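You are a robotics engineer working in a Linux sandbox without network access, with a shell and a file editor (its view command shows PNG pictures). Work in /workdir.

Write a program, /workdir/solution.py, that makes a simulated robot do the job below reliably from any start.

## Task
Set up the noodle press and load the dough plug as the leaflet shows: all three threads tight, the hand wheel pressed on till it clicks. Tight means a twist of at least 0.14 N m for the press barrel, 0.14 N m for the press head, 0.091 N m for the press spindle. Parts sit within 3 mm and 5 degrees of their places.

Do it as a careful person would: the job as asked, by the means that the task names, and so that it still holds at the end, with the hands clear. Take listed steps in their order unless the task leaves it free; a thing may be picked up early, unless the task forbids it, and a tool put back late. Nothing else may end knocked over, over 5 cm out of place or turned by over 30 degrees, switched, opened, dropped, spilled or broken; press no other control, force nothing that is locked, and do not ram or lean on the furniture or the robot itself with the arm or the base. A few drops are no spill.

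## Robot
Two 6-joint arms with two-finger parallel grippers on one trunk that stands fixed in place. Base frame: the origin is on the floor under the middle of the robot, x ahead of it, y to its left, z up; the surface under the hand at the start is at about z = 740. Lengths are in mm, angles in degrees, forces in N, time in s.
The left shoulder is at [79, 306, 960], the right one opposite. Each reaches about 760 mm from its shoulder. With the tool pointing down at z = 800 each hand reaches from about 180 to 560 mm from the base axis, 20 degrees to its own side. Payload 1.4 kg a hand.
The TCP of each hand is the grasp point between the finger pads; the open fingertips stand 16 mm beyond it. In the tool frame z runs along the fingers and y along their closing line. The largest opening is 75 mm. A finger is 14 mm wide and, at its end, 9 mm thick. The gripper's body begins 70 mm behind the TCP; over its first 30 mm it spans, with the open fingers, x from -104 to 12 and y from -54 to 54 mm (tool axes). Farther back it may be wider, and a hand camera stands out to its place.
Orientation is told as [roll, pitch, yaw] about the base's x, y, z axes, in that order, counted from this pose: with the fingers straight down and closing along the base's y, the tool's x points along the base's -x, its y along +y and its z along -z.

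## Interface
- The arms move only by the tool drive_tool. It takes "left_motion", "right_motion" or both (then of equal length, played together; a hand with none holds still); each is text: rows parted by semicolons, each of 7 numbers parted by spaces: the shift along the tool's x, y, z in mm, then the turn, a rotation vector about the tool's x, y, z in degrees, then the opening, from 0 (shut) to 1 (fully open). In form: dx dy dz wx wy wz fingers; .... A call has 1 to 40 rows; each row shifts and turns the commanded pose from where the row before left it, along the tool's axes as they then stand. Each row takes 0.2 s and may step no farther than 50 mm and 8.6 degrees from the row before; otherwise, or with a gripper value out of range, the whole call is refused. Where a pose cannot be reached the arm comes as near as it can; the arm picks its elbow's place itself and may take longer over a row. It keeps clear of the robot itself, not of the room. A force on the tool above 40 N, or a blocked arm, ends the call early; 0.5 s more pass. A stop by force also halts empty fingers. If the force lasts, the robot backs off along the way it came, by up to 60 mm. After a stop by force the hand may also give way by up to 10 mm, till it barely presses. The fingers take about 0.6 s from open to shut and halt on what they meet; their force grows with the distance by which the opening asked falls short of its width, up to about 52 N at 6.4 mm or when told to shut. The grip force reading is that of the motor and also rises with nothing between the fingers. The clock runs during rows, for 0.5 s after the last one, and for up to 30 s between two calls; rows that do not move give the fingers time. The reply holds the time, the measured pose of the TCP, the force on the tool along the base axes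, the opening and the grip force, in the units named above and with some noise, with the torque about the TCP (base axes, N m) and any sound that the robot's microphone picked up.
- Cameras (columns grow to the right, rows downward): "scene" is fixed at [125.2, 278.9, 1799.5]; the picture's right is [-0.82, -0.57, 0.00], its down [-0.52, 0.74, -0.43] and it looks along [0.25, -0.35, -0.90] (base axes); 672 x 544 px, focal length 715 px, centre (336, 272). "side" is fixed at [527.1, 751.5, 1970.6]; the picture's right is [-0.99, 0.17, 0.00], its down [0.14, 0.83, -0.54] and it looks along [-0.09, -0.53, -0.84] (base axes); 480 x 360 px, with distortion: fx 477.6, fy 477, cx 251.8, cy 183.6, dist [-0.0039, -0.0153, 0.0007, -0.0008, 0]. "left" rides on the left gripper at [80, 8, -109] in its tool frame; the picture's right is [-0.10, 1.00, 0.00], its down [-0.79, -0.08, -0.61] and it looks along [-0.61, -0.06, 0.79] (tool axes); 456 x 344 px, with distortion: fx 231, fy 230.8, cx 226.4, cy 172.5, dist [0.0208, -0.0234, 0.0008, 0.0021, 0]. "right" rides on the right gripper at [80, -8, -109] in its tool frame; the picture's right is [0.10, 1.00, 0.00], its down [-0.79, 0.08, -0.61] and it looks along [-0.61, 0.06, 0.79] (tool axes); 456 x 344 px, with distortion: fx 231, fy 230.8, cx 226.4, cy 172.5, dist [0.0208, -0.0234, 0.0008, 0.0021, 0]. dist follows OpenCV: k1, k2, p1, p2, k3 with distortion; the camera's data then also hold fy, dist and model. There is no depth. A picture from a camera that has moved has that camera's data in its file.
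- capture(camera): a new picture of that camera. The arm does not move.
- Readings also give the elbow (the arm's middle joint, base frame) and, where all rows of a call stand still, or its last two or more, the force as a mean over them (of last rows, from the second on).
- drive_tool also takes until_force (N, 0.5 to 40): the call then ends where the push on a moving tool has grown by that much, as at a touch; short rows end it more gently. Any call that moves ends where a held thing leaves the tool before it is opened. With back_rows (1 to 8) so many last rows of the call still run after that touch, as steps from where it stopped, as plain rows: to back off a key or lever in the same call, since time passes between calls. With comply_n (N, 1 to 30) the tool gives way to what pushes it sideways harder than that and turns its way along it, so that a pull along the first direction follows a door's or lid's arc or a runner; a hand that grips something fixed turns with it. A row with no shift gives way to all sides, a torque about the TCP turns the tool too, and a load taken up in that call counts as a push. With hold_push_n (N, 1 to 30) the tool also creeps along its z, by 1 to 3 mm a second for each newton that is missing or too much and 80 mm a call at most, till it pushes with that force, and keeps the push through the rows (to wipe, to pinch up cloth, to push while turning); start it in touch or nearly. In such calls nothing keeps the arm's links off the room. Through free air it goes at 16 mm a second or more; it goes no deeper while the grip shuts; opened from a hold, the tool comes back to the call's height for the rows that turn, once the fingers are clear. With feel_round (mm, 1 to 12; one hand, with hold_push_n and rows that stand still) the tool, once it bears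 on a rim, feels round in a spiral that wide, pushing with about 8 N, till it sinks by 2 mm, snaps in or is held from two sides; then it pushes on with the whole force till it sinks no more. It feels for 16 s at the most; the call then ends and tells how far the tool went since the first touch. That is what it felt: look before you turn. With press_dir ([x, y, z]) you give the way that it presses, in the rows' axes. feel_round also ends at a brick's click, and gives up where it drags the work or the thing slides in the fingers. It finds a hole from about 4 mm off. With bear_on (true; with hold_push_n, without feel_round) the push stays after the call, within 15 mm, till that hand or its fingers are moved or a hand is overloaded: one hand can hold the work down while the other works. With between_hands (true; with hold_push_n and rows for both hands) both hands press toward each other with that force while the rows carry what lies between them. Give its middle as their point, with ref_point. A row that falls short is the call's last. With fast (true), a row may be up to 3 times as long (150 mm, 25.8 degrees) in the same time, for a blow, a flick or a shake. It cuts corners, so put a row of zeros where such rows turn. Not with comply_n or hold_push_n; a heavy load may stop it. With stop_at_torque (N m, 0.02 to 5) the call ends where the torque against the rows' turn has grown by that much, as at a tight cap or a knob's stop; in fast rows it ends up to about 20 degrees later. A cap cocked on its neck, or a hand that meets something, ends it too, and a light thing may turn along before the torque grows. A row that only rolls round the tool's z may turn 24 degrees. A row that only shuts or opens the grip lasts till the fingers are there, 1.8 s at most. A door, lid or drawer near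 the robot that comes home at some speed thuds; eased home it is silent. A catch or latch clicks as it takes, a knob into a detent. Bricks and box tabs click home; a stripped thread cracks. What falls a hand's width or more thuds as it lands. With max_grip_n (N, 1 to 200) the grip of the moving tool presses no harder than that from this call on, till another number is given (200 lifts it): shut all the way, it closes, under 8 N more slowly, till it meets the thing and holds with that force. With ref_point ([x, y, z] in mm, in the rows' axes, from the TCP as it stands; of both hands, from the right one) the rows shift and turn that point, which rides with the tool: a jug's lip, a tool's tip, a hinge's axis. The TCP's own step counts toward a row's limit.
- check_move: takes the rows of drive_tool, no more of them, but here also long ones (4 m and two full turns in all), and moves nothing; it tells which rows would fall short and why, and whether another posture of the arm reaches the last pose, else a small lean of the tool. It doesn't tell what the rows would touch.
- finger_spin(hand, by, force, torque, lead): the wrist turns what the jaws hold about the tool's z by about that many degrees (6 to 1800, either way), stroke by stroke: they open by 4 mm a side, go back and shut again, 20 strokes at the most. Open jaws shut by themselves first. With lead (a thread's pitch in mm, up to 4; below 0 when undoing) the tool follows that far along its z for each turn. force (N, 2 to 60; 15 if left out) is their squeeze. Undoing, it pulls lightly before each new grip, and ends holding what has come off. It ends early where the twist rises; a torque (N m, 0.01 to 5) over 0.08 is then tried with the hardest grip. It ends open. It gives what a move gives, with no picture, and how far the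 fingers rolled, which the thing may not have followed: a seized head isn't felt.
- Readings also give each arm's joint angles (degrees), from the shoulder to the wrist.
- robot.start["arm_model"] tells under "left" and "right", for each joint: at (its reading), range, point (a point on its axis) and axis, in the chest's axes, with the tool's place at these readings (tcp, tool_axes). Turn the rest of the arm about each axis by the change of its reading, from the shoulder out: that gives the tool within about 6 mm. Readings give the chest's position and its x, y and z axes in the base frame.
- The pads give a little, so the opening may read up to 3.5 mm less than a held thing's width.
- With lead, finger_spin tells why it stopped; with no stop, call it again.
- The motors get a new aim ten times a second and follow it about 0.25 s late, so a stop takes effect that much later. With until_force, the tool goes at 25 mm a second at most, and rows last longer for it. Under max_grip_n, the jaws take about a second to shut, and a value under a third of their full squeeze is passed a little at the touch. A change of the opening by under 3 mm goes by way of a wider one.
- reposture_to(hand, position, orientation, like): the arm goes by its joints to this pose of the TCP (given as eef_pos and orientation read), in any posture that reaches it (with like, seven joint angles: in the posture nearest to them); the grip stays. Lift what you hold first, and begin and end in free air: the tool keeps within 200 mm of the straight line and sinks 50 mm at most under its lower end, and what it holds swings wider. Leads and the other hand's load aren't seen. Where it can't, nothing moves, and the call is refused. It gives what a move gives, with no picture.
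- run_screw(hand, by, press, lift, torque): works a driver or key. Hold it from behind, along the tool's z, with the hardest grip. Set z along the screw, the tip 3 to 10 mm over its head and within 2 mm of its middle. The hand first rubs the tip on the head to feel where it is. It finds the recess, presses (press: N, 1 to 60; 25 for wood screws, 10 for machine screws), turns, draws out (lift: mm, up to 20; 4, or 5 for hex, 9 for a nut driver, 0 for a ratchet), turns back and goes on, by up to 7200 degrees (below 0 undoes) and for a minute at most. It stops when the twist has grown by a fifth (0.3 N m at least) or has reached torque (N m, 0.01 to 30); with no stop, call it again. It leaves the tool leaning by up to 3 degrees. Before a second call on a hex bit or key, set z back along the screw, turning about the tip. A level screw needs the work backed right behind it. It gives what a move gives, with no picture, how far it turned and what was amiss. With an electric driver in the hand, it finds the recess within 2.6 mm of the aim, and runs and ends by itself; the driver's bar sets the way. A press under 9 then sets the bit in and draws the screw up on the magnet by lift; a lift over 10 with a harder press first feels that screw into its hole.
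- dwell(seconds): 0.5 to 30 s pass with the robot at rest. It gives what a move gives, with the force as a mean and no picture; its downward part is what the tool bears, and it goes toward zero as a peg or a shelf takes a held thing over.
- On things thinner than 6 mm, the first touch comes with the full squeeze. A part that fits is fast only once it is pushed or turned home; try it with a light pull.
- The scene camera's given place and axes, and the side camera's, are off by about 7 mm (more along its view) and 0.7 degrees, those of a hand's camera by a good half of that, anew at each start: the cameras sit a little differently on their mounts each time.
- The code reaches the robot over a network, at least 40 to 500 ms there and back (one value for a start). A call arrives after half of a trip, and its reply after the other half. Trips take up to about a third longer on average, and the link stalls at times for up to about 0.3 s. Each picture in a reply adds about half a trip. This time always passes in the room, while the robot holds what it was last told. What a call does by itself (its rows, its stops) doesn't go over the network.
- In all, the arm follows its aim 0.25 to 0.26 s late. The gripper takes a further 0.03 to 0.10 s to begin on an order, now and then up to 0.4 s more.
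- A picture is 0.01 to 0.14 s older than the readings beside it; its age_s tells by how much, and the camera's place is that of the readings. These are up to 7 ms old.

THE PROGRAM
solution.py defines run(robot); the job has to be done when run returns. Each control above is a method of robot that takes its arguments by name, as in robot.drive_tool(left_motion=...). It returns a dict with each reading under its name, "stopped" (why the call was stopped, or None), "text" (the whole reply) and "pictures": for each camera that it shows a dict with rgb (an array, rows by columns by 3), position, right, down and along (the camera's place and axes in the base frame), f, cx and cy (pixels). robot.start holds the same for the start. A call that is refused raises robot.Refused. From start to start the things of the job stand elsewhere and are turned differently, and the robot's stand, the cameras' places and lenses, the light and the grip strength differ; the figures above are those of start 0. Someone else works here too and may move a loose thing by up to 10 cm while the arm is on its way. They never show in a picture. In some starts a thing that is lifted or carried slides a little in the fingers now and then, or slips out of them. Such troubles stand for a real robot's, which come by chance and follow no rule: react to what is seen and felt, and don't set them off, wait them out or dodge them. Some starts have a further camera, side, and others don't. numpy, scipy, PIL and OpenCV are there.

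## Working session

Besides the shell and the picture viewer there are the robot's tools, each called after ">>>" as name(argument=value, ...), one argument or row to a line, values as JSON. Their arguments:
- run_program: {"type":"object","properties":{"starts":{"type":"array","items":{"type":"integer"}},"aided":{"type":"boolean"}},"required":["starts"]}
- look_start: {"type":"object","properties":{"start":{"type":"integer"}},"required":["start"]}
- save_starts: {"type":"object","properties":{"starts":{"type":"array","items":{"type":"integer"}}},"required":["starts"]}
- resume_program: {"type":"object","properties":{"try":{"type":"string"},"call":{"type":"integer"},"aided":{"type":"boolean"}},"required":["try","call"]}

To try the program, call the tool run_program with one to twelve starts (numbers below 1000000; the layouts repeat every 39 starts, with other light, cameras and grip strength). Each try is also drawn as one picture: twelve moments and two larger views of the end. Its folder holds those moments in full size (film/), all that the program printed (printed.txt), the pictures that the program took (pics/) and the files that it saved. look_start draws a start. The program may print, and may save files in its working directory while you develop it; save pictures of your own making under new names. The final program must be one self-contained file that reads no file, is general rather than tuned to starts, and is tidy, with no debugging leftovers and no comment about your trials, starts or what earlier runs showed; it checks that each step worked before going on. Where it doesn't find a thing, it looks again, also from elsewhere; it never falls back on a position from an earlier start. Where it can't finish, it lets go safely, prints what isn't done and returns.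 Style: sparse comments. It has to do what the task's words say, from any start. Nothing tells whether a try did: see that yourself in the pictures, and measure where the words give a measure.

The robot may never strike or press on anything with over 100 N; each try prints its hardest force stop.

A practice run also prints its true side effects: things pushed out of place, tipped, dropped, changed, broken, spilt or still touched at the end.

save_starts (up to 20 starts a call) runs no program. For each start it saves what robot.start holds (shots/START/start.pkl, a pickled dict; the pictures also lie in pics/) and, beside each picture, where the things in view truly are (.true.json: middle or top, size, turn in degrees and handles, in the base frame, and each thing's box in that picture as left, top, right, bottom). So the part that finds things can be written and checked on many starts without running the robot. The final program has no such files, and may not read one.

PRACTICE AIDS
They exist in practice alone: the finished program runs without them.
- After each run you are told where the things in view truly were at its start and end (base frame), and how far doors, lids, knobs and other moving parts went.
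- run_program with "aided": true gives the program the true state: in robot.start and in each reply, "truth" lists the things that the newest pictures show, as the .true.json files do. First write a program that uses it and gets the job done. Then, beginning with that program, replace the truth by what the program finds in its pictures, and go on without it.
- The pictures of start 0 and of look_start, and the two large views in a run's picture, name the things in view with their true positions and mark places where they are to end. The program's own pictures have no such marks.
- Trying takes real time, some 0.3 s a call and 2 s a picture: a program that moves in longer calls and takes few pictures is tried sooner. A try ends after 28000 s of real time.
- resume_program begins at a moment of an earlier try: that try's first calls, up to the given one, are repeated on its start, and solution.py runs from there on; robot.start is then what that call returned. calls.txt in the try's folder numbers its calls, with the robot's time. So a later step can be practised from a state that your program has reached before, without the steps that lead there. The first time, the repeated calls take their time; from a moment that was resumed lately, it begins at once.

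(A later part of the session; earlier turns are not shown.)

View /workdir/runs/003_start7/pics/000_scene.png

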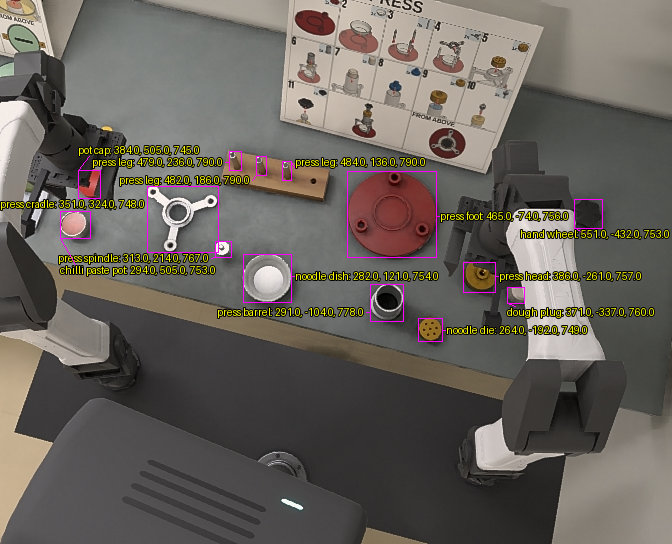

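```bash
cd /workdir; cat > tmp/lay.py <<'E'
import json,glob,pickle,numpy as np,collections,cv2
ims=[]
col={'press foot':(0,0,200),'noodle dish':(230,230,230),'press leg':(150,150,150),'press cradle':(255,255,255),'noodle die':(0,160,220),'dough plug':(170,200,240),'piston':(220,100,0),'press barrel':(120,120,120),'press head':(0,220,255),'press spindle':(255,0,255),'hand wheel':(0,0,0)}
for i in range(39):
    seen={}
    for f in glob.glob(f'shots/{i}/pics/*.true.json'):
        for t in json.load(open(f))['things']:
            seen[(t['name'],tuple(t['centre']))]=t
    s=.27
    im=np.full((230,360,3),(70,100,70),np.uint8)
    P=lambda x,y:(int(180-y*s),int(225-x*s))
    for sy in(300,-300):
        cv2.circle(im,P(60,sy),4,(255,255,255),-1)
        cv2.circle(im,P(60,sy),int(560*s),(90,120,90),1)
    for (n,c),t in seen.items():
        if n in col: cv2.circle(im,P(*c[:2]),max(2,int(t['size'][0]/2*s)),col[n],-1 if n!='press cradle' else 1)
        elif n!='leaflet': cv2.circle(im,P(*c[:2]),int(t['size'][1]/2*s),(90,140,90),-1)
    cv2.putText(im,str(i),(5,20),0,.6,(0,255,255),1)
    im[-1]=0;im[:,-1]=0
    ims.append(im)
ims.append(ims[0]*0)
cv2.imwrite('tmp/m.png',np.vstack([np.hstack(ims[i*5:i*5+5]) for i in range(8)]))
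E
python3 tmp/lay.py
```

```text
(no output)
```

View /workdir/tmp/m.png

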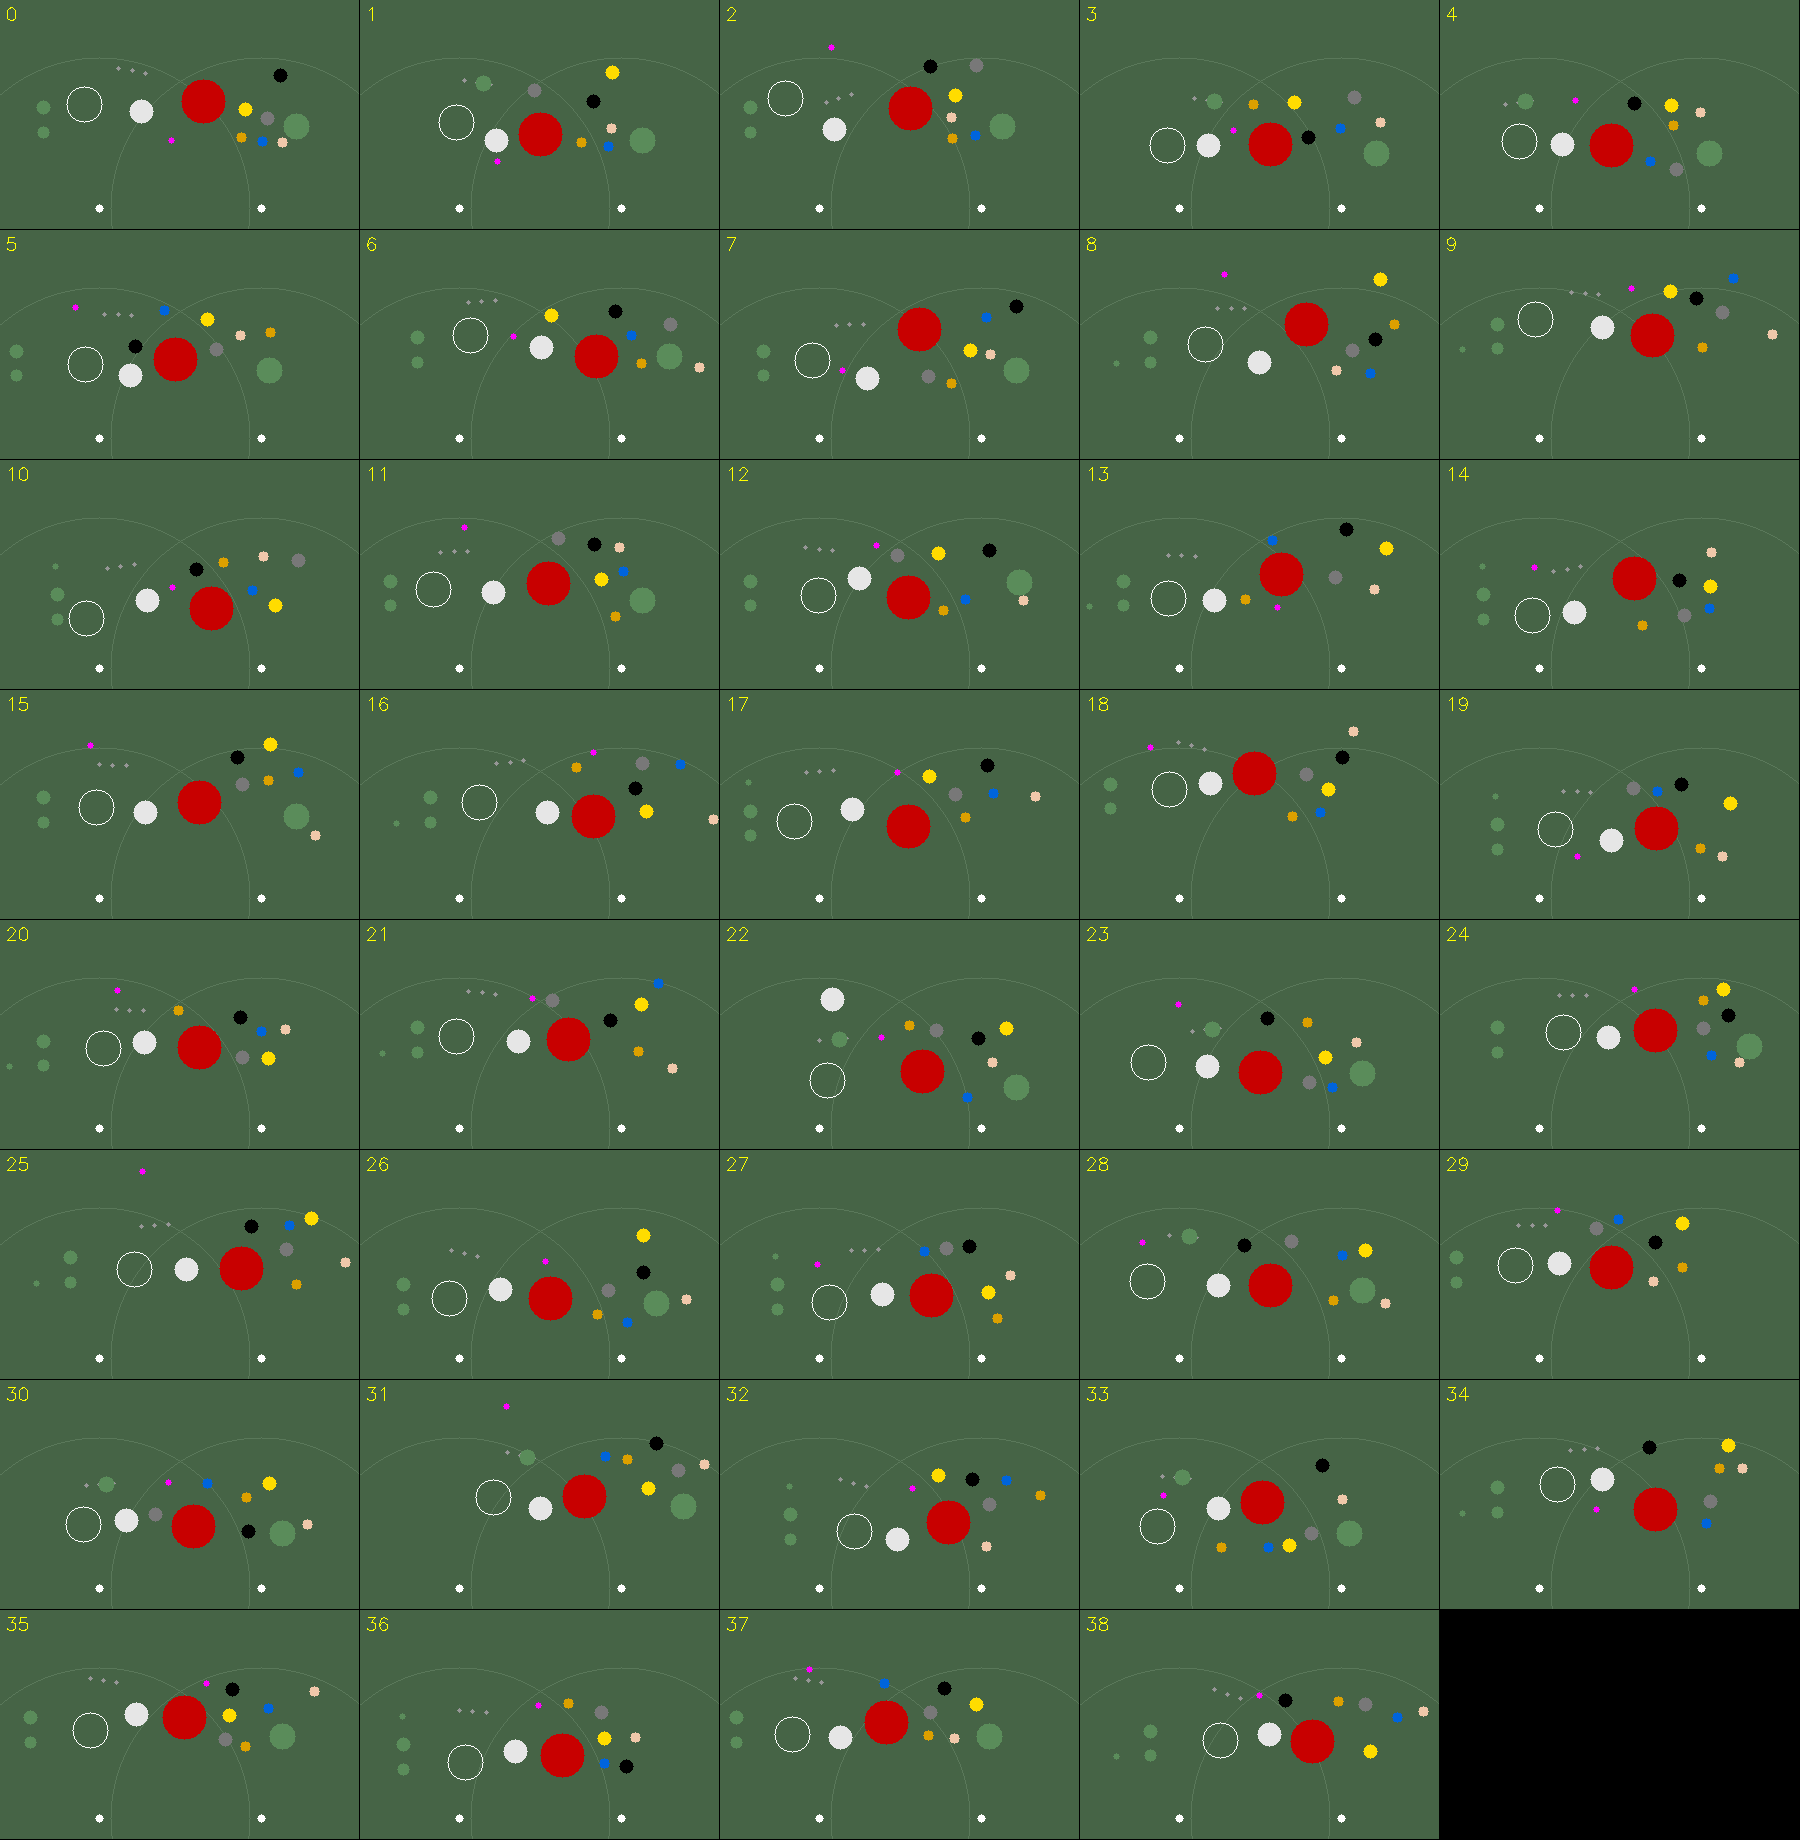

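```bash
cd /workdir; cat > solution.py <<'E'
import numpy as np, pickle, time, sys, os
from scipy.spatial.transform import Rotation as Ro
R0=np.diag([-1.,1,-1])
def rot(rpy): return Ro.from_euler('xyz',rpy,degrees=True).as_matrix()@R0
def run(robot):
    print(sys.version, os.getcwd(), [a for a in dir(robot) if not a.startswith('_')])
    st=robot.start
    print(st.keys())
    log=[]
    cmd={h:(np.array(st[h+'_eef_pos']),rot(st[h+'_orientation'])) for h in('left','right')}
    def go(h,p,rpy,g=1,**k):
        p0,Ra=cmd[h];Rb=rot(rpy);p=np.array(p,float)
        w=Ro.from_matrix(Ra.T@Rb).as_rotvec()
        n=int(max(np.linalg.norm(p-p0)/40,np.degrees(np.linalg.norm(w))/8))+1
        rows=[];R=Ra
        for i in range(n):
            d=R.T@(p-p0)/n
            rows.append(' '.join('%.3f'%v for v in [*d,*np.degrees(w)/n,g]))
            R=R@Ro.from_rotvec(w/n).as_matrix()
        t=time.time()
        r=robot.drive_tool(**{h+'_motion':';'.join(rows)},**k)
        cmd[h]=(p,Rb)
        print(h,p,rpy,'->',r[h+'_eef_pos'],r[h+'_orientation'],r[h+'_contact_force'],r['stopped'],r['t'],list(r.get('pictures',{})),round(time.time()-t,2))
        log.append(('go',h,p,rpy,r))
        return r
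    def cap(c):
        t=time.time()
        r=robot.capture(camera=c);log.append(('cap',c,r));print('cap',round(time.time()-t,2));return r
    r=go('right',[400,-200,950],[0,0,0]);print(r['text']);print(r.keys())
    r=cap('right');print(r['text']);print(r.keys(), r['pictures']['right'].keys())
    go('right',[400,-200,950],[0,0,0])
    go('right',[400,-200,950],[0,0,0])
    r=robot.check_move(right_motion='-300 0 0 0 0 0 1');print(r)
    go('right',[560,-100,900],[0,-30,0]);cap('right')
    go('right',[560,0,900],[0,-30,0]);cap('right')
    go('right',[560,-200,900],[0,-30,0]);cap('right')
    go('right',[457,-86,840],[0,0,0]);cap('right')
    go('right',[457,-86,800],[0,0,0]);cap('right')
    go('right',[428,-244,860],[0,0,0]);cap('right')
    go('right',[428,-244,800],[0,0,0]);cap('right')
    go('right',[395,-324,860],[0,0,0]);cap('right')
    go('right',[310,-304,860],[0,0,0])
    go('right',[310,-304,790],[0,0,0]);cap('right')
    go('right',[323,-229,790],[0,0,0]);cap('right')
    go('right',[323,-229,900],[0,0,0])
    go('right',[553,-372,900],[0,0,0])
    go('right',[553,-372,795],[0,0,0]);cap('right')
    go('right',[553,-372,900],[0,0,0])
    go('right',[313,32,900],[0,0,0])
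    go('right',[313,32,820],[0,0,0]);cap('right')
    go('right',[313,32,900],[0,0,0])
    go('right',[313,-300,950],[0,0,0])
    go('left',[447,354,800],[0,0,0]);cap('left')
    go('left',[447,354,900],[0,0,0]);cap('left')
    go('left',[419,141,900],[0,0,0]);cap('left')
    go('left',[419,141,810],[0,0,0]);cap('left')
    go('left',[419,141,900],[0,0,0])
    go('left',[560,177,870],[0,0,0]);cap('left')
    cap('scene')
    pickle.dump(log,open('log.pkl','wb'))
E
```

```text
(no output)
```

>>> run_program(
  starts=[0],
  aided=true,
)

```text
start 0: the program ran to its end; ended at 46 s after 48 calls; force stops 0; side effects: none; picture: runs/004_start0/film.png
truly, at the start (base frame, mm): press foot middle [457.0, -86.0, 756.0], turned -77.0 degrees; noodle dish middle [419.0, 141.0, 754.0], turned -158.0 degrees; press leg middle [581.0, 226.0, 790.0], turned -102.0 degrees; press leg middle [571.0, 177.0, 790.0], turned -102.0 degrees; press leg middle [561.0, 128.0, 790.0], turned -102.0 degrees; press cradle middle [447.0, 354.0, 748.0], turned 168.0 degrees; noodle die middle [323.0, -229.0, 749.0], turned -102.0 degrees; dough plug middle [307.0, -378.0, 760.0], turned 117.0 degrees; piston middle [310.0, -304.0, 755.0], turned 23.0 degrees; press barrel middle [395.0, -324.0, 778.0], turned 10.0 degrees; press head middle [428.0, -244.0, 757.0], turned 6.0 degrees; press spindle middle [313.0, 32.0, 767.0], turned 55.0 degrees; hand wheel middle [553.0, -372.0, 753.0], turned -79.0 degrees; chilli paste pot middle [344.0, 505.0, 753.0], turned -90.0 degrees; dough saucer middle [364.0, -430.0, 747.0], turned -90.0 degrees; pot cap middle [434.0, 505.0, 745.0], turned -90.0 degrees
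truly, at the end (base frame, mm): press foot middle [523.0, -105.0, 756.0], turned -78.0 degrees; noodle dish middle [419.0, 141.0, 754.0], turned -158.0 degrees; press leg middle [581.0, 226.0, 790.0], turned -102.0 degrees; press leg middle [571.0, 177.0, 790.0], turned -102.0 degrees; press leg middle [561.0, 128.0, 790.0], turned -102.0 degrees; press cradle middle [447.0, 354.0, 748.0], turned 168.0 degrees; noodle die middle [323.0, -229.0, 749.0], turned -102.0 degrees; dough plug middle [307.0, -378.0, 760.0], turned 117.0 degrees; piston middle [310.0, -304.0, 755.0], turned 23.0 degrees; press barrel middle [389.0, -344.0, 778.0], turned -29.0 degrees; press head middle [428.0, -244.0, 757.0], turned 6.0 degrees; press spindle middle [313.0, 32.0, 767.0], turned 55.0 degrees; hand wheel middle [553.0, -372.0, 753.0], turned -79.0 degrees; pin rack middle [566.0, 153.0, 753.0], turned -102.0 degrees; dough saucer middle [364.0, -430.0, 747.0], turned -90.0 degrees; leaflet middle [730.0, -60.0, 873.0], turned -89.0 degrees
1.32
right [457. -86. 800.] [0, 0, 0] -> [460.4, -94.7, 802.8] [0.2, -0.6, 0.0] [1.8, 0.2, 1.9] None 12.1 [] 0.82
cap 0.69
right [ 428. -244.  860.] [0, 0, 0] -> [429.1, -255.5, 859.5] [-0.4, -0.2, -0.2] [3.9, 0.0, -0.1] None 14.0 [] 1.81
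cap 0.81
right [ 428. -244.  800.] [0, 0, 0] -> [428.5, -256.4, 801.7] [-0.4, -0.4, -0.1] [-0.8, 0.6, 1.2] None 15.3 [] 0.73
cap 0.86
right [ 395. -324.  860.] [0, 0, 0] -> [396.1, -333.9, 858.0] [-0.1, -0.1, -0.1] [7.4, -0.5, -0.9] None 16.9 [] 1.43
cap 1.29
right [ 310. -304.  860.] [0, 0, 0] -> [309.6, -314.0, 860.7] [0.0, 0.0, 0.0] [5.9, -0.9, -1.3] None 18.4 [] 0.96
right [ 310. -304.  790.] [0, 0, 0] -> [310.3, -313.7, 793.2] [0.0, -0.3, 0.0] [-0.7, -0.7, 3.3] None 19.4 [] 0.75
cap 0.92
right [ 323. -229.  790.] [0, 0, 0] -> [324.1, -235.8, 792.9] [0.2, -0.3, 0.1] [-5.5, -1.2, 2.0] None 20.8 [] 0.95
cap 0.83
right [ 323. -229.  900.] [0, 0, 0] -> [322.6, -235.9, 900.3] [0.1, 0.2, 0.1] [-0.2, 0.3, -1.7] None 22.2 [] 1.39
right [ 553. -372.  900.] [0, 0, 0] -> [508.5, -354.2, 899.4] [-0.1, 0.7, -0.2] [-8.5, 1.7, -2.7] None 24.1 [] 1.79
right [ 553. -372.  795.] [0, 0, 0] -> [513.2, -355.5, 795.6] [-0.2, -0.5, -0.1] [-8.5, 1.3, 1.2] None 25.4 [] 1.39
cap 0.93
right [ 553. -372.  900.] [0, 0, 0] -> [509.8, -354.5, 892.3] [-0.1, 0.5, -0.1] [1.6, 0.3, 0.6] None 26.9 [] 1.48
right [313.  32. 900.] [0, 0, 0] -> [271.5, 50.2, 899.5] [0.7, 0.1, 0.0] [-4.4, -5.6, -1.0] None 30.0 [] 3.05
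right [313.  32. 820.] [0, 0, 0] -> [270.9, 52.6, 821.1] [0.8, 0.1, 0.1] [-4.3, -4.9, 2.3] None 31.2 [] 1.29
cap 0.71
right [313.  32. 900.] [0, 0, 0] -> [270.1, 48.7, 895.1] [0.1, 0.5, 0.0] [-2.2, -1.6, -1.2] None 32.7 [] 1.36
right [ 313. -300.  950.] [0, 0, 0] -> [271.2, -285.6, 949.2] [-0.3, 0.0, -0.2] [-2.8, 1.9, -2.2] None 35.2 [] 1.89
left [447. 354. 800.] [0, 0, 0] -> [445.0, 355.3, 799.9] [0.2, -0.2, -0.1] [-6.7, -0.1, 0.4] None 37.1 [] 1.92
cap 0.92
left [447. 354. 900.] [0, 0, 0] -> [444.9, 356.2, 895.2] [0.2, 0.3, 0.0] [-0.5, -0.8, -4.1] None 38.6 [] 1.33
cap 0.88
left [419. 141. 900.] [0, 0, 0] -> [416.4, 142.2, 899.8] [-0.4, 0.1, 0.0] [-9.6, 3.7, -2.0] None 40.7 [] 1.33
cap 1.1
left [419. 141. 810.] [0, 0, 0] -> [418.1, 140.6, 812.4] [-0.5, -0.1, -0.1] [0.4, 0.6, 1.7] None 42.4 [] 0.94
cap 0.77
left [419. 141. 900.] [0, 0, 0] -> [416.8, 142.2, 895.4] [-0.2, 0.7, -0.1] [5.6, -2.6, -1.3] None 43.9 [] 0.95
left [560. 177. 870.] [0, 0, 0] -> [531.6, 154.9, 881.0] [-2.2, -6.7, 0.1] [4.3, -1.4, -1.0] None 45.1 [] 0.82
cap 0.81
cap 0.97
```

```bash
cd /workdir; ls -R runs/004_start0 | head -80; head -c 9000 runs/004_start0/printed.txt; head -20 runs/004_start0/calls.txt | cut -c1-250
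```

```text
runs/004_start0:
calls.txt
film
film.png
log.pkl
pics
printed.txt
solution.py

runs/004_start0/film:
00_0s.png
01_5s.png
02_11s.png
03_11s.png
04_17s.png
05_22s.png
06_30s.png
07_35s.png
08_41s.png
09_41s.png
10_46s.png
11_46s.png

runs/004_start0/pics:
000_left.json
000_left.png
000_right.json
000_right.png
000_scene.json
000_scene.png
000_side.json
000_side.png
002_right.json
002_right.png
008_right.json
008_right.png
010_right.json
010_right.png
012_right.json
012_right.png
015_right.json
015_right.png
017_right.json
017_right.png
019_right.json
019_right.png
021_right.json
021_right.png
024_right.json
024_right.png
027_right.json
027_right.png
029_right.json
029_right.png
034_right.json
034_right.png
039_right.json
039_right.png
044_left.json
044_left.png
046_left.json
046_left.png
049_left.json
049_left.png
051_left.json
051_left.png
054_left.json
054_left.png
055_scene.json
055_scene.png
3.13.15 (main, Aug  5 2026, 12:25:43) [GCC 15.3.0] /workdir/runs/004_start0 ['Refused', 'start']
dict_keys(['stopped', 'text', 't', 'left_eef_pos', 'left_orientation', 'left_contact_force', 'left_torque', 'left_grip_width', 'left_grasp_force', 'left_joint angles', 'left_elbow', 'right_eef_pos', 'right_orientation', 'right_contact_force', 'right_torque', 'right_grip_width', 'right_grasp_force', 'right_joint angles', 'right_elbow', 'chest position', 'chest axes', 'truth', 'pictures', 'arm_model'])
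right [ 400. -200.  950.] [0, 0, 0] -> [399.0, -201.0, 951.3] [0.2, -0.2, 0.2] [5.5, 0.7, 1.4] None 1.4 [] 1.44
t: 1.4
left_eef_pos: [302.0, 391.0, 955.9]
left_orientation: [0.7, 0.3, -0.1]
left_contact_force: [-0.2, 0.8, -0.8]
left_torque: [0.03, 0.03, 0.02]
left_grip_width: 74.9
left_grasp_force: 0.1
left_joint angles: [-17.3, 6.5, 0.0, 103.3, 70.4, 90.7, -17.4]
left_elbow: [108.5, 313.2, 1224.0]
right_eef_pos: [399.0, -201.0, 951.3]
right_orientation: [0.2, -0.2, 0.2]
right_contact_force: [5.5, 0.7, 1.4]
right_torque: [0.1, 0.08, 0.06]
right_grip_width: 75.0
right_grasp_force: 0.1
right_joint angles: [14.4, 27.6, 0.0, 76.7, 75.5, 89.8, 14.3]
right_elbow: [196.4, -260.6, 1194.2]
right joints allow a turn about the tool's z of: [100.0, -140.0]
chest position: [0.1, 0.0, 960.0]
chest axes: [[1.0, 0.0, 0.0], [0.0, 1.0, 0.0], [0.0, 0.0, 1.0]]
dict_keys(['stopped', 'text', 't', 'left_eef_pos', 'left_orientation', 'left_contact_force', 'left_torque', 'left_grip_width', 'left_grasp_force', 'left_joint angles', 'left_elbow', 'right_eef_pos', 'right_orientation', 'right_contact_force', 'right_torque', 'right_grip_width', 'right_grasp_force', 'right_joint angles', 'right_elbow', "right joints allow a turn about the tool's z of", 'chest position', 'chest axes', 'truth', 'pictures'])
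cap 0.97
taken
dict_keys(['stopped', 'text', 'taken', 'truth', 'pictures']) dict_keys(['position', 'right', 'down', 'along', 'f', 'cx', 'cy', 'fy', 'dist', 'model', 'age_s', 'rgb'])
right [ 400. -200.  950.] [0, 0, 0] -> [399.2, -201.5, 951.0] [0.2, -0.2, 0.1] [-0.3, 0.1, -0.6] None 2.6 [] 0.82
right [ 400. -200.  950.] [0, 0, 0] -> [399.2, -201.5, 951.0] [0.2, -0.2, 0.1] [-0.2, -0.5, 0.1] None 3.4 [] 0.53
{'stopped': None, 'text': 'right hand would fall short: row 1 (row 1: joint 4 at its end (1 is at the shoulder); short by 231.0 mm and 0.0 degrees; no clear posture reaches the last pose from here)', 'right hand would fall short': 'row 1 (row 1: joint 4 at its end (1 is at the shoulder); short by 231.0 mm and 0.0 degrees; no clear posture reaches the last pose from here)', 'truth': [{'name': 'press foot', 'centre': [457.0, -86.0, 756.0], 'size': [170.0, 170.0, 32.0], 'yaw': -77.0, 'tilt': 0, 'foot_top_z': [740.0, 772.0]}, {'name': 'noodle dish', 'centre': [419.0, 141.0, 754.0], 'size': [90.0, 88.0, 29.0], 'yaw': -158.0, 'tilt': 0, 'foot_top_z': [740.0, 769.0]}, {'name': 'press leg', 'centre': [581.0, 226.0, 790.0], 'size': [12.0, 12.0, 89.0], 'yaw': -102.0, 'tilt': 0, 'foot_top_z': [746.0, 835.0]}, {'name': 'press leg', 'centre': [571.0, 177.0, 790.0], 'size': [12.0, 12.0, 89.0], 'yaw': -102.0, 'tilt': 0, 'foot_top_z': [746.0, 835.0]}, {'name': 'press leg', 'centre': [561.0, 128.0, 790.0], 'size': [12.0, 12.0, 89.0], 'yaw': -102.0, 'tilt': 0, 'foot_top_z': [746.0, 835.0]}, {'name': 'press cradle', 'centre': [447.0, 354.0, 748.0], 'size': [138.0, 123.0, 17.0], 'yaw': 168.0, 'tilt': 0, 'foot_top_z': [740.0, 757.0]}, {'name': 'noodle die', 'centre': [323.0, -229.0, 749.0], 'size': [42.0, 42.0, 18.0], 'yaw': -102.0, 'tilt': 0, 'foot_top_z': [740.0, 758.0]}, {'name': 'dough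 plug', 'centre': [307.0, -378.0, 760.0], 'size': [38.0, 38.0, 40.0], 'yaw': 117.0, 'tilt': 0, 'foot_top_z': [740.0, 780.0]}, {'name': 'piston', 'centre': [310.0, -304.0, 755.0], 'size': [42.0, 42.0, 30.0], 'yaw': 23.0, 'tilt': 0, 'foot_top_z': [740.0, 770.0]}, {'name': 'press barrel', 'centre': [395.0, -324.0, 778.0], 'size': [58.0, 58.0, 77.0], 'yaw': 10.0, 'tilt': 0, 'foot_top_z': [740.0, 817.0]}, {'name': 'press head', 'centre': [428.0, -244.0, 757.0], 'size': [58.0, 58.0, 34.0], 'yaw': 6.0, 'tilt': 0, 'foot_top_z': [740.0, 774.0]}, {'name': 'press spindle', 'centre': [313.0, 32.0, 767.0], 'size': [26.0, 26.0, 55.0], 'yaw': 55.0, 'tilt': 0, 'foot_top_z': [740.0, 795.0]}, {'name': 'hand wheel', 'centre': [553.0, -372.0, 753.0], 'size': [54.0, 54.0, 27.0], 'yaw': -79.0, 'tilt': 0, 'foot_top_z': [740.0, 767.0]}, {'name': 'chilli paste pot', 'centre': [344.0, 505.0, 753.0], 'size': [48.0, 48.0, 26.0], 'yaw': -90.0, 'tilt': 0, 'foot_top_z': [740.0, 766.0]}, {'name': 'pot cap', 'centre': [434.0, 505.0, 745.0], 'size': [55.0, 55.0, 10.0], 'yaw': -90.0, 'tilt': 0, 'foot_top_z': [740.0, 750.0]}, {'name': 'dough saucer', 'centre': [364.0, -430.0, 747.0], 'size': [100.0, 100.0, 14.0], 'yaw': -90.0, 'tilt': 0, 'foot_top_z': [740.0, 754.0]}], 'pictures': {}}
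right [ 560. -100.  900.] [0, -30, 0] -> [559.1, -99.4, 900.8] [0.1, -29.7, -0.1] [-9.1, -4.5, -1.4] None 5.2 [] 1.09
cap 1.17
right [560.   0. 900.] [0, -30, 0] -> [560.5, -6.0, 906.9] [1.1, -31.0, -0.4] [-1.9, -0.8, 1.4] None 6.8 [] 0.87
cap 0.73
right [ 560. -200.  900.] [0, -30, 0] -> [557.6, -208.4, 895.1] [-0.2, -29.4, -0.2] [1.7, 0.1, -1.0] None 8.9 [] 1.39
cap 0.83
right [457. -86. 840.] [0, 0, 0] -> [460.2, -95.6, 842.7] [0.0, -0.3, -0.1] [7.8, 3.6, -0.6] None 10.8 [] 2.18
cap 1.32
right [457. -86. 800.] [0, 0, 0] -> [460.4, -94.7, 802.8] [0.2, -0.6, 0.0] [1.8, 0.2, 1.9] None 12.1 [] 0.82
cap 0.69
right [ 428. -244.  860.] [0, 0, 0] -> [429.1, -255.5, 859.5] [-0.4, -0.2, -0.2] [3.9, 0.0, -0.1] None 14.0 [] 1.81
cap 0.81
right [ 428. -244.  800.] [0, 0, 0] -> [428.5, -256.4, 801.7] [-0.4, -0.4, -0.1] [-0.8, 0.6, 1.2] None 15.3 [] 0.73
cap 0.86
right [ 395. -324.  860.] [0, 0, 0] -> [396.1, -333.9, 858.0] [-0.1, -0.1, -0.1] [7.4, -0.5, -0.9] None 16.9 [] 1.43
cap 1.29
right [ 310. -304.  860.] [0, 0, 0] -> [309.6, -314.0, 860.7] [0.0, 0.0, 0.0] [5.9, -0.9, -1.3] None 18.4 [] 0.96
right [ 310. -304.  790.] [0, 0, 0] -> [310.3, -313.7, 793.2] [0.0, -0.3, 0.0] [-0.7, -0.7, 3.3] None 19.4 [] 0.75
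cap 0.92
right [ 323. -229.  790.] [0, 0, 0] -> [324.1, -235.8, 792.9] [0.2, -0.3, 0.1] [-5.5, -1.2, 2.0] None 20.8 [] 0.95
cap 0.83
right [ 323. -229.  900.] [0, 0, 0] -> [322.6, -235.9, 900.3] [0.1, 0.2, 0.1] [-0.2, 0.3, -1.7] None 22.2 [] 1.39
right [ 553. -372.  900.] [0, 0, 0] -> [508.5, -354.2, 899.4] [-0.1, 0.7, -0.2] [-8.5, 1.7, -2.7] None 24.1 [] 1.79
right [ 553. -372.  795.] [0, 0, 0] -> [513.2, -355.5, 795.6] [-0.2, -0.5, -0.1] [-8.5, 1.3, 1.2] None 25.4 [] 1.39
cap 0.93
right [ 553. -372.  900.] [0, 0, 0] -> [509.8, -354.5, 892.3] [-0.1, 0.5, -0.1] [1.6, 0.3, 0.6] None 26.9 [] 1.48
right [313.  32. 900.] [0, 0, 0] -> [271.5, 50.2, 899.5] [0.7, 0.1, 0.0] [-4.4, -5.6, -1.0] None 30.0 [] 3.05
right [313.  32. 820.] [0, 0, 0] -> [270.9, 52.6, 821.1] [0.8, 0.1, 0.1] [-4.3, -4.9, 2.3] None 31.2 [] 1.29
cap 0.71
right [313.  32. 900.] [0, 0, 0] -> [270.1, 48.7, 895.1] [0.1, 0.5, 0.0] [-2.2, -1.6, -1.2] None 32.7 [] 1.36
right [ 313. -300.  950.] [0, 0, 0] -> [271.2, -285.6, 949.2] [-0.3, 0.0, -0.2] [-2.8, 1.9, -2.2] None 35.2 [] 1.89
left [447. 354. 800.] [0, 0, 0] -> [445.0, 355.3, 799.9] [0.2, -0.2, -0.1] [-6.7, -0.1, 0.4] None 37.1 [] 1.92
cap 0.92
left [447. 354. 900.] [0, 0, 0] -> [444.9, 356.2, 895.2] [0.2, 0.3, 0.0] [-0.5, -0.8, -4.1] None 38.6 [] 1.33
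cap 0.88
left [419. 141. 900.] [0, 0, 0] -> [416.4, 142.2, 899.8] [-0.4, 0.1, 0.0] [-9.6, 3.7, -2.0] None 40.7 [] 1.33
cap 1.1
left [419. 141. 810.] [0, 0, 0] -> [418.1, 140.6, 812.4] [-0.5, -0.1, -0.1] [0.4, 0.6, 1.7] None 42.4 [] 0.94
cap 0.77
left [419. 141. 900.] [0, 0, 0] -> [416.8, 142.2, 895.4] [-0.2, 0.7, -0.1] [5.6, -2.6, -1.3] None 43.9 [] 0.95
left [560. 177. 870.] [0, 0, 0] -> [531.6, 154.9, 881.0] [-2.2, -6.7, 0.1] [4.3, -1.4, -1.0] None 45.1 [] 0.82
cap 0.81
cap 0.97
1 1.4 s drive_tool
2 1.6 s capture
3 2.6 s drive_tool
4 3.4 s drive_tool
5 3.6 s check_move
6 5.2 s drive_tool
7 5.4 s capture
8 6.8 s drive_tool
9 6.9 s capture
10 8.9 s drive_tool
11 9.1 s capture
12 10.8 s drive_tool
13 11.0 s capture
14 12.1 s drive_tool
15 12.3 s capture
16 14.0 s drive_tool
17 14.2 s capture
18 15.3 s drive_tool
19 15.5 s capture
20 16.9 s drive_tool
```

View /workdir/runs/004_start0/film.png

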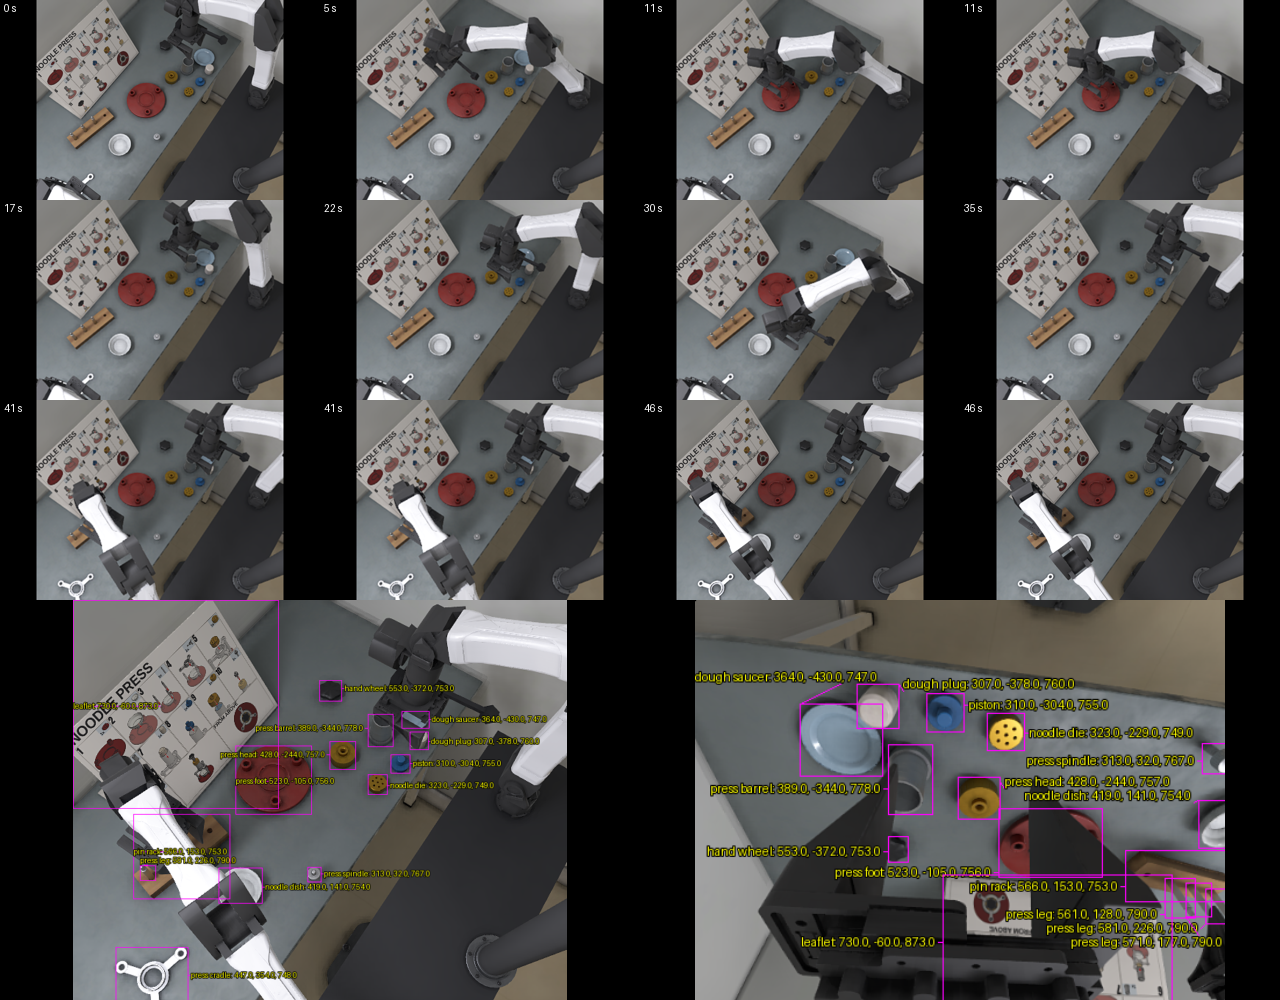

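```bash
cd /workdir; cat > mont.py <<'E'
import sys,cv2,numpy as np,os
def mont(files,out,cols=3,s=1.0,crop=None):
    ims=[]
    for f in files:
        im=cv2.imread(f) if isinstance(f,str) else f
        if crop: im=im[crop[1]:crop[3],crop[0]:crop[2]]
        im=cv2.resize(im,None,fx=s,fy=s,interpolation=cv2.INTER_CUBIC)
        if isinstance(f,str): cv2.putText(im,os.path.basename(f)[:-4],(5,15),0,.5,(0,255,255),1)
        ims.append(im)
    H=max(i.shape[0] for i in ims);W=max(i.shape[1] for i in ims)
    ims=[np.pad(i,((0,H-i.shape[0]),(0,W-i.shape[1]),(0,0))) for i in ims]
    while len(ims)%cols: ims.append(ims[0]*0)
    cv2.imwrite(out,np.vstack([np.hstack(ims[i:i+cols]) for i in range(0,len(ims),cols)]))
if __name__=='__main__':
    mont(sys.argv[3:],'tmp/m.png',int(sys.argv[1]),float(sys.argv[2]))
E
P=runs/004_start0/pics; python3 mont.py 3 1.4 $P/0{08,10,12,15,17,19,21,24,27,29,34,39}_right.png; cp tmp/m.png tmp/m1.png;  python3 mont.py 3 1.4 $P/0{44,46,49,51,54}_left.png
```

```text
(no output)
```

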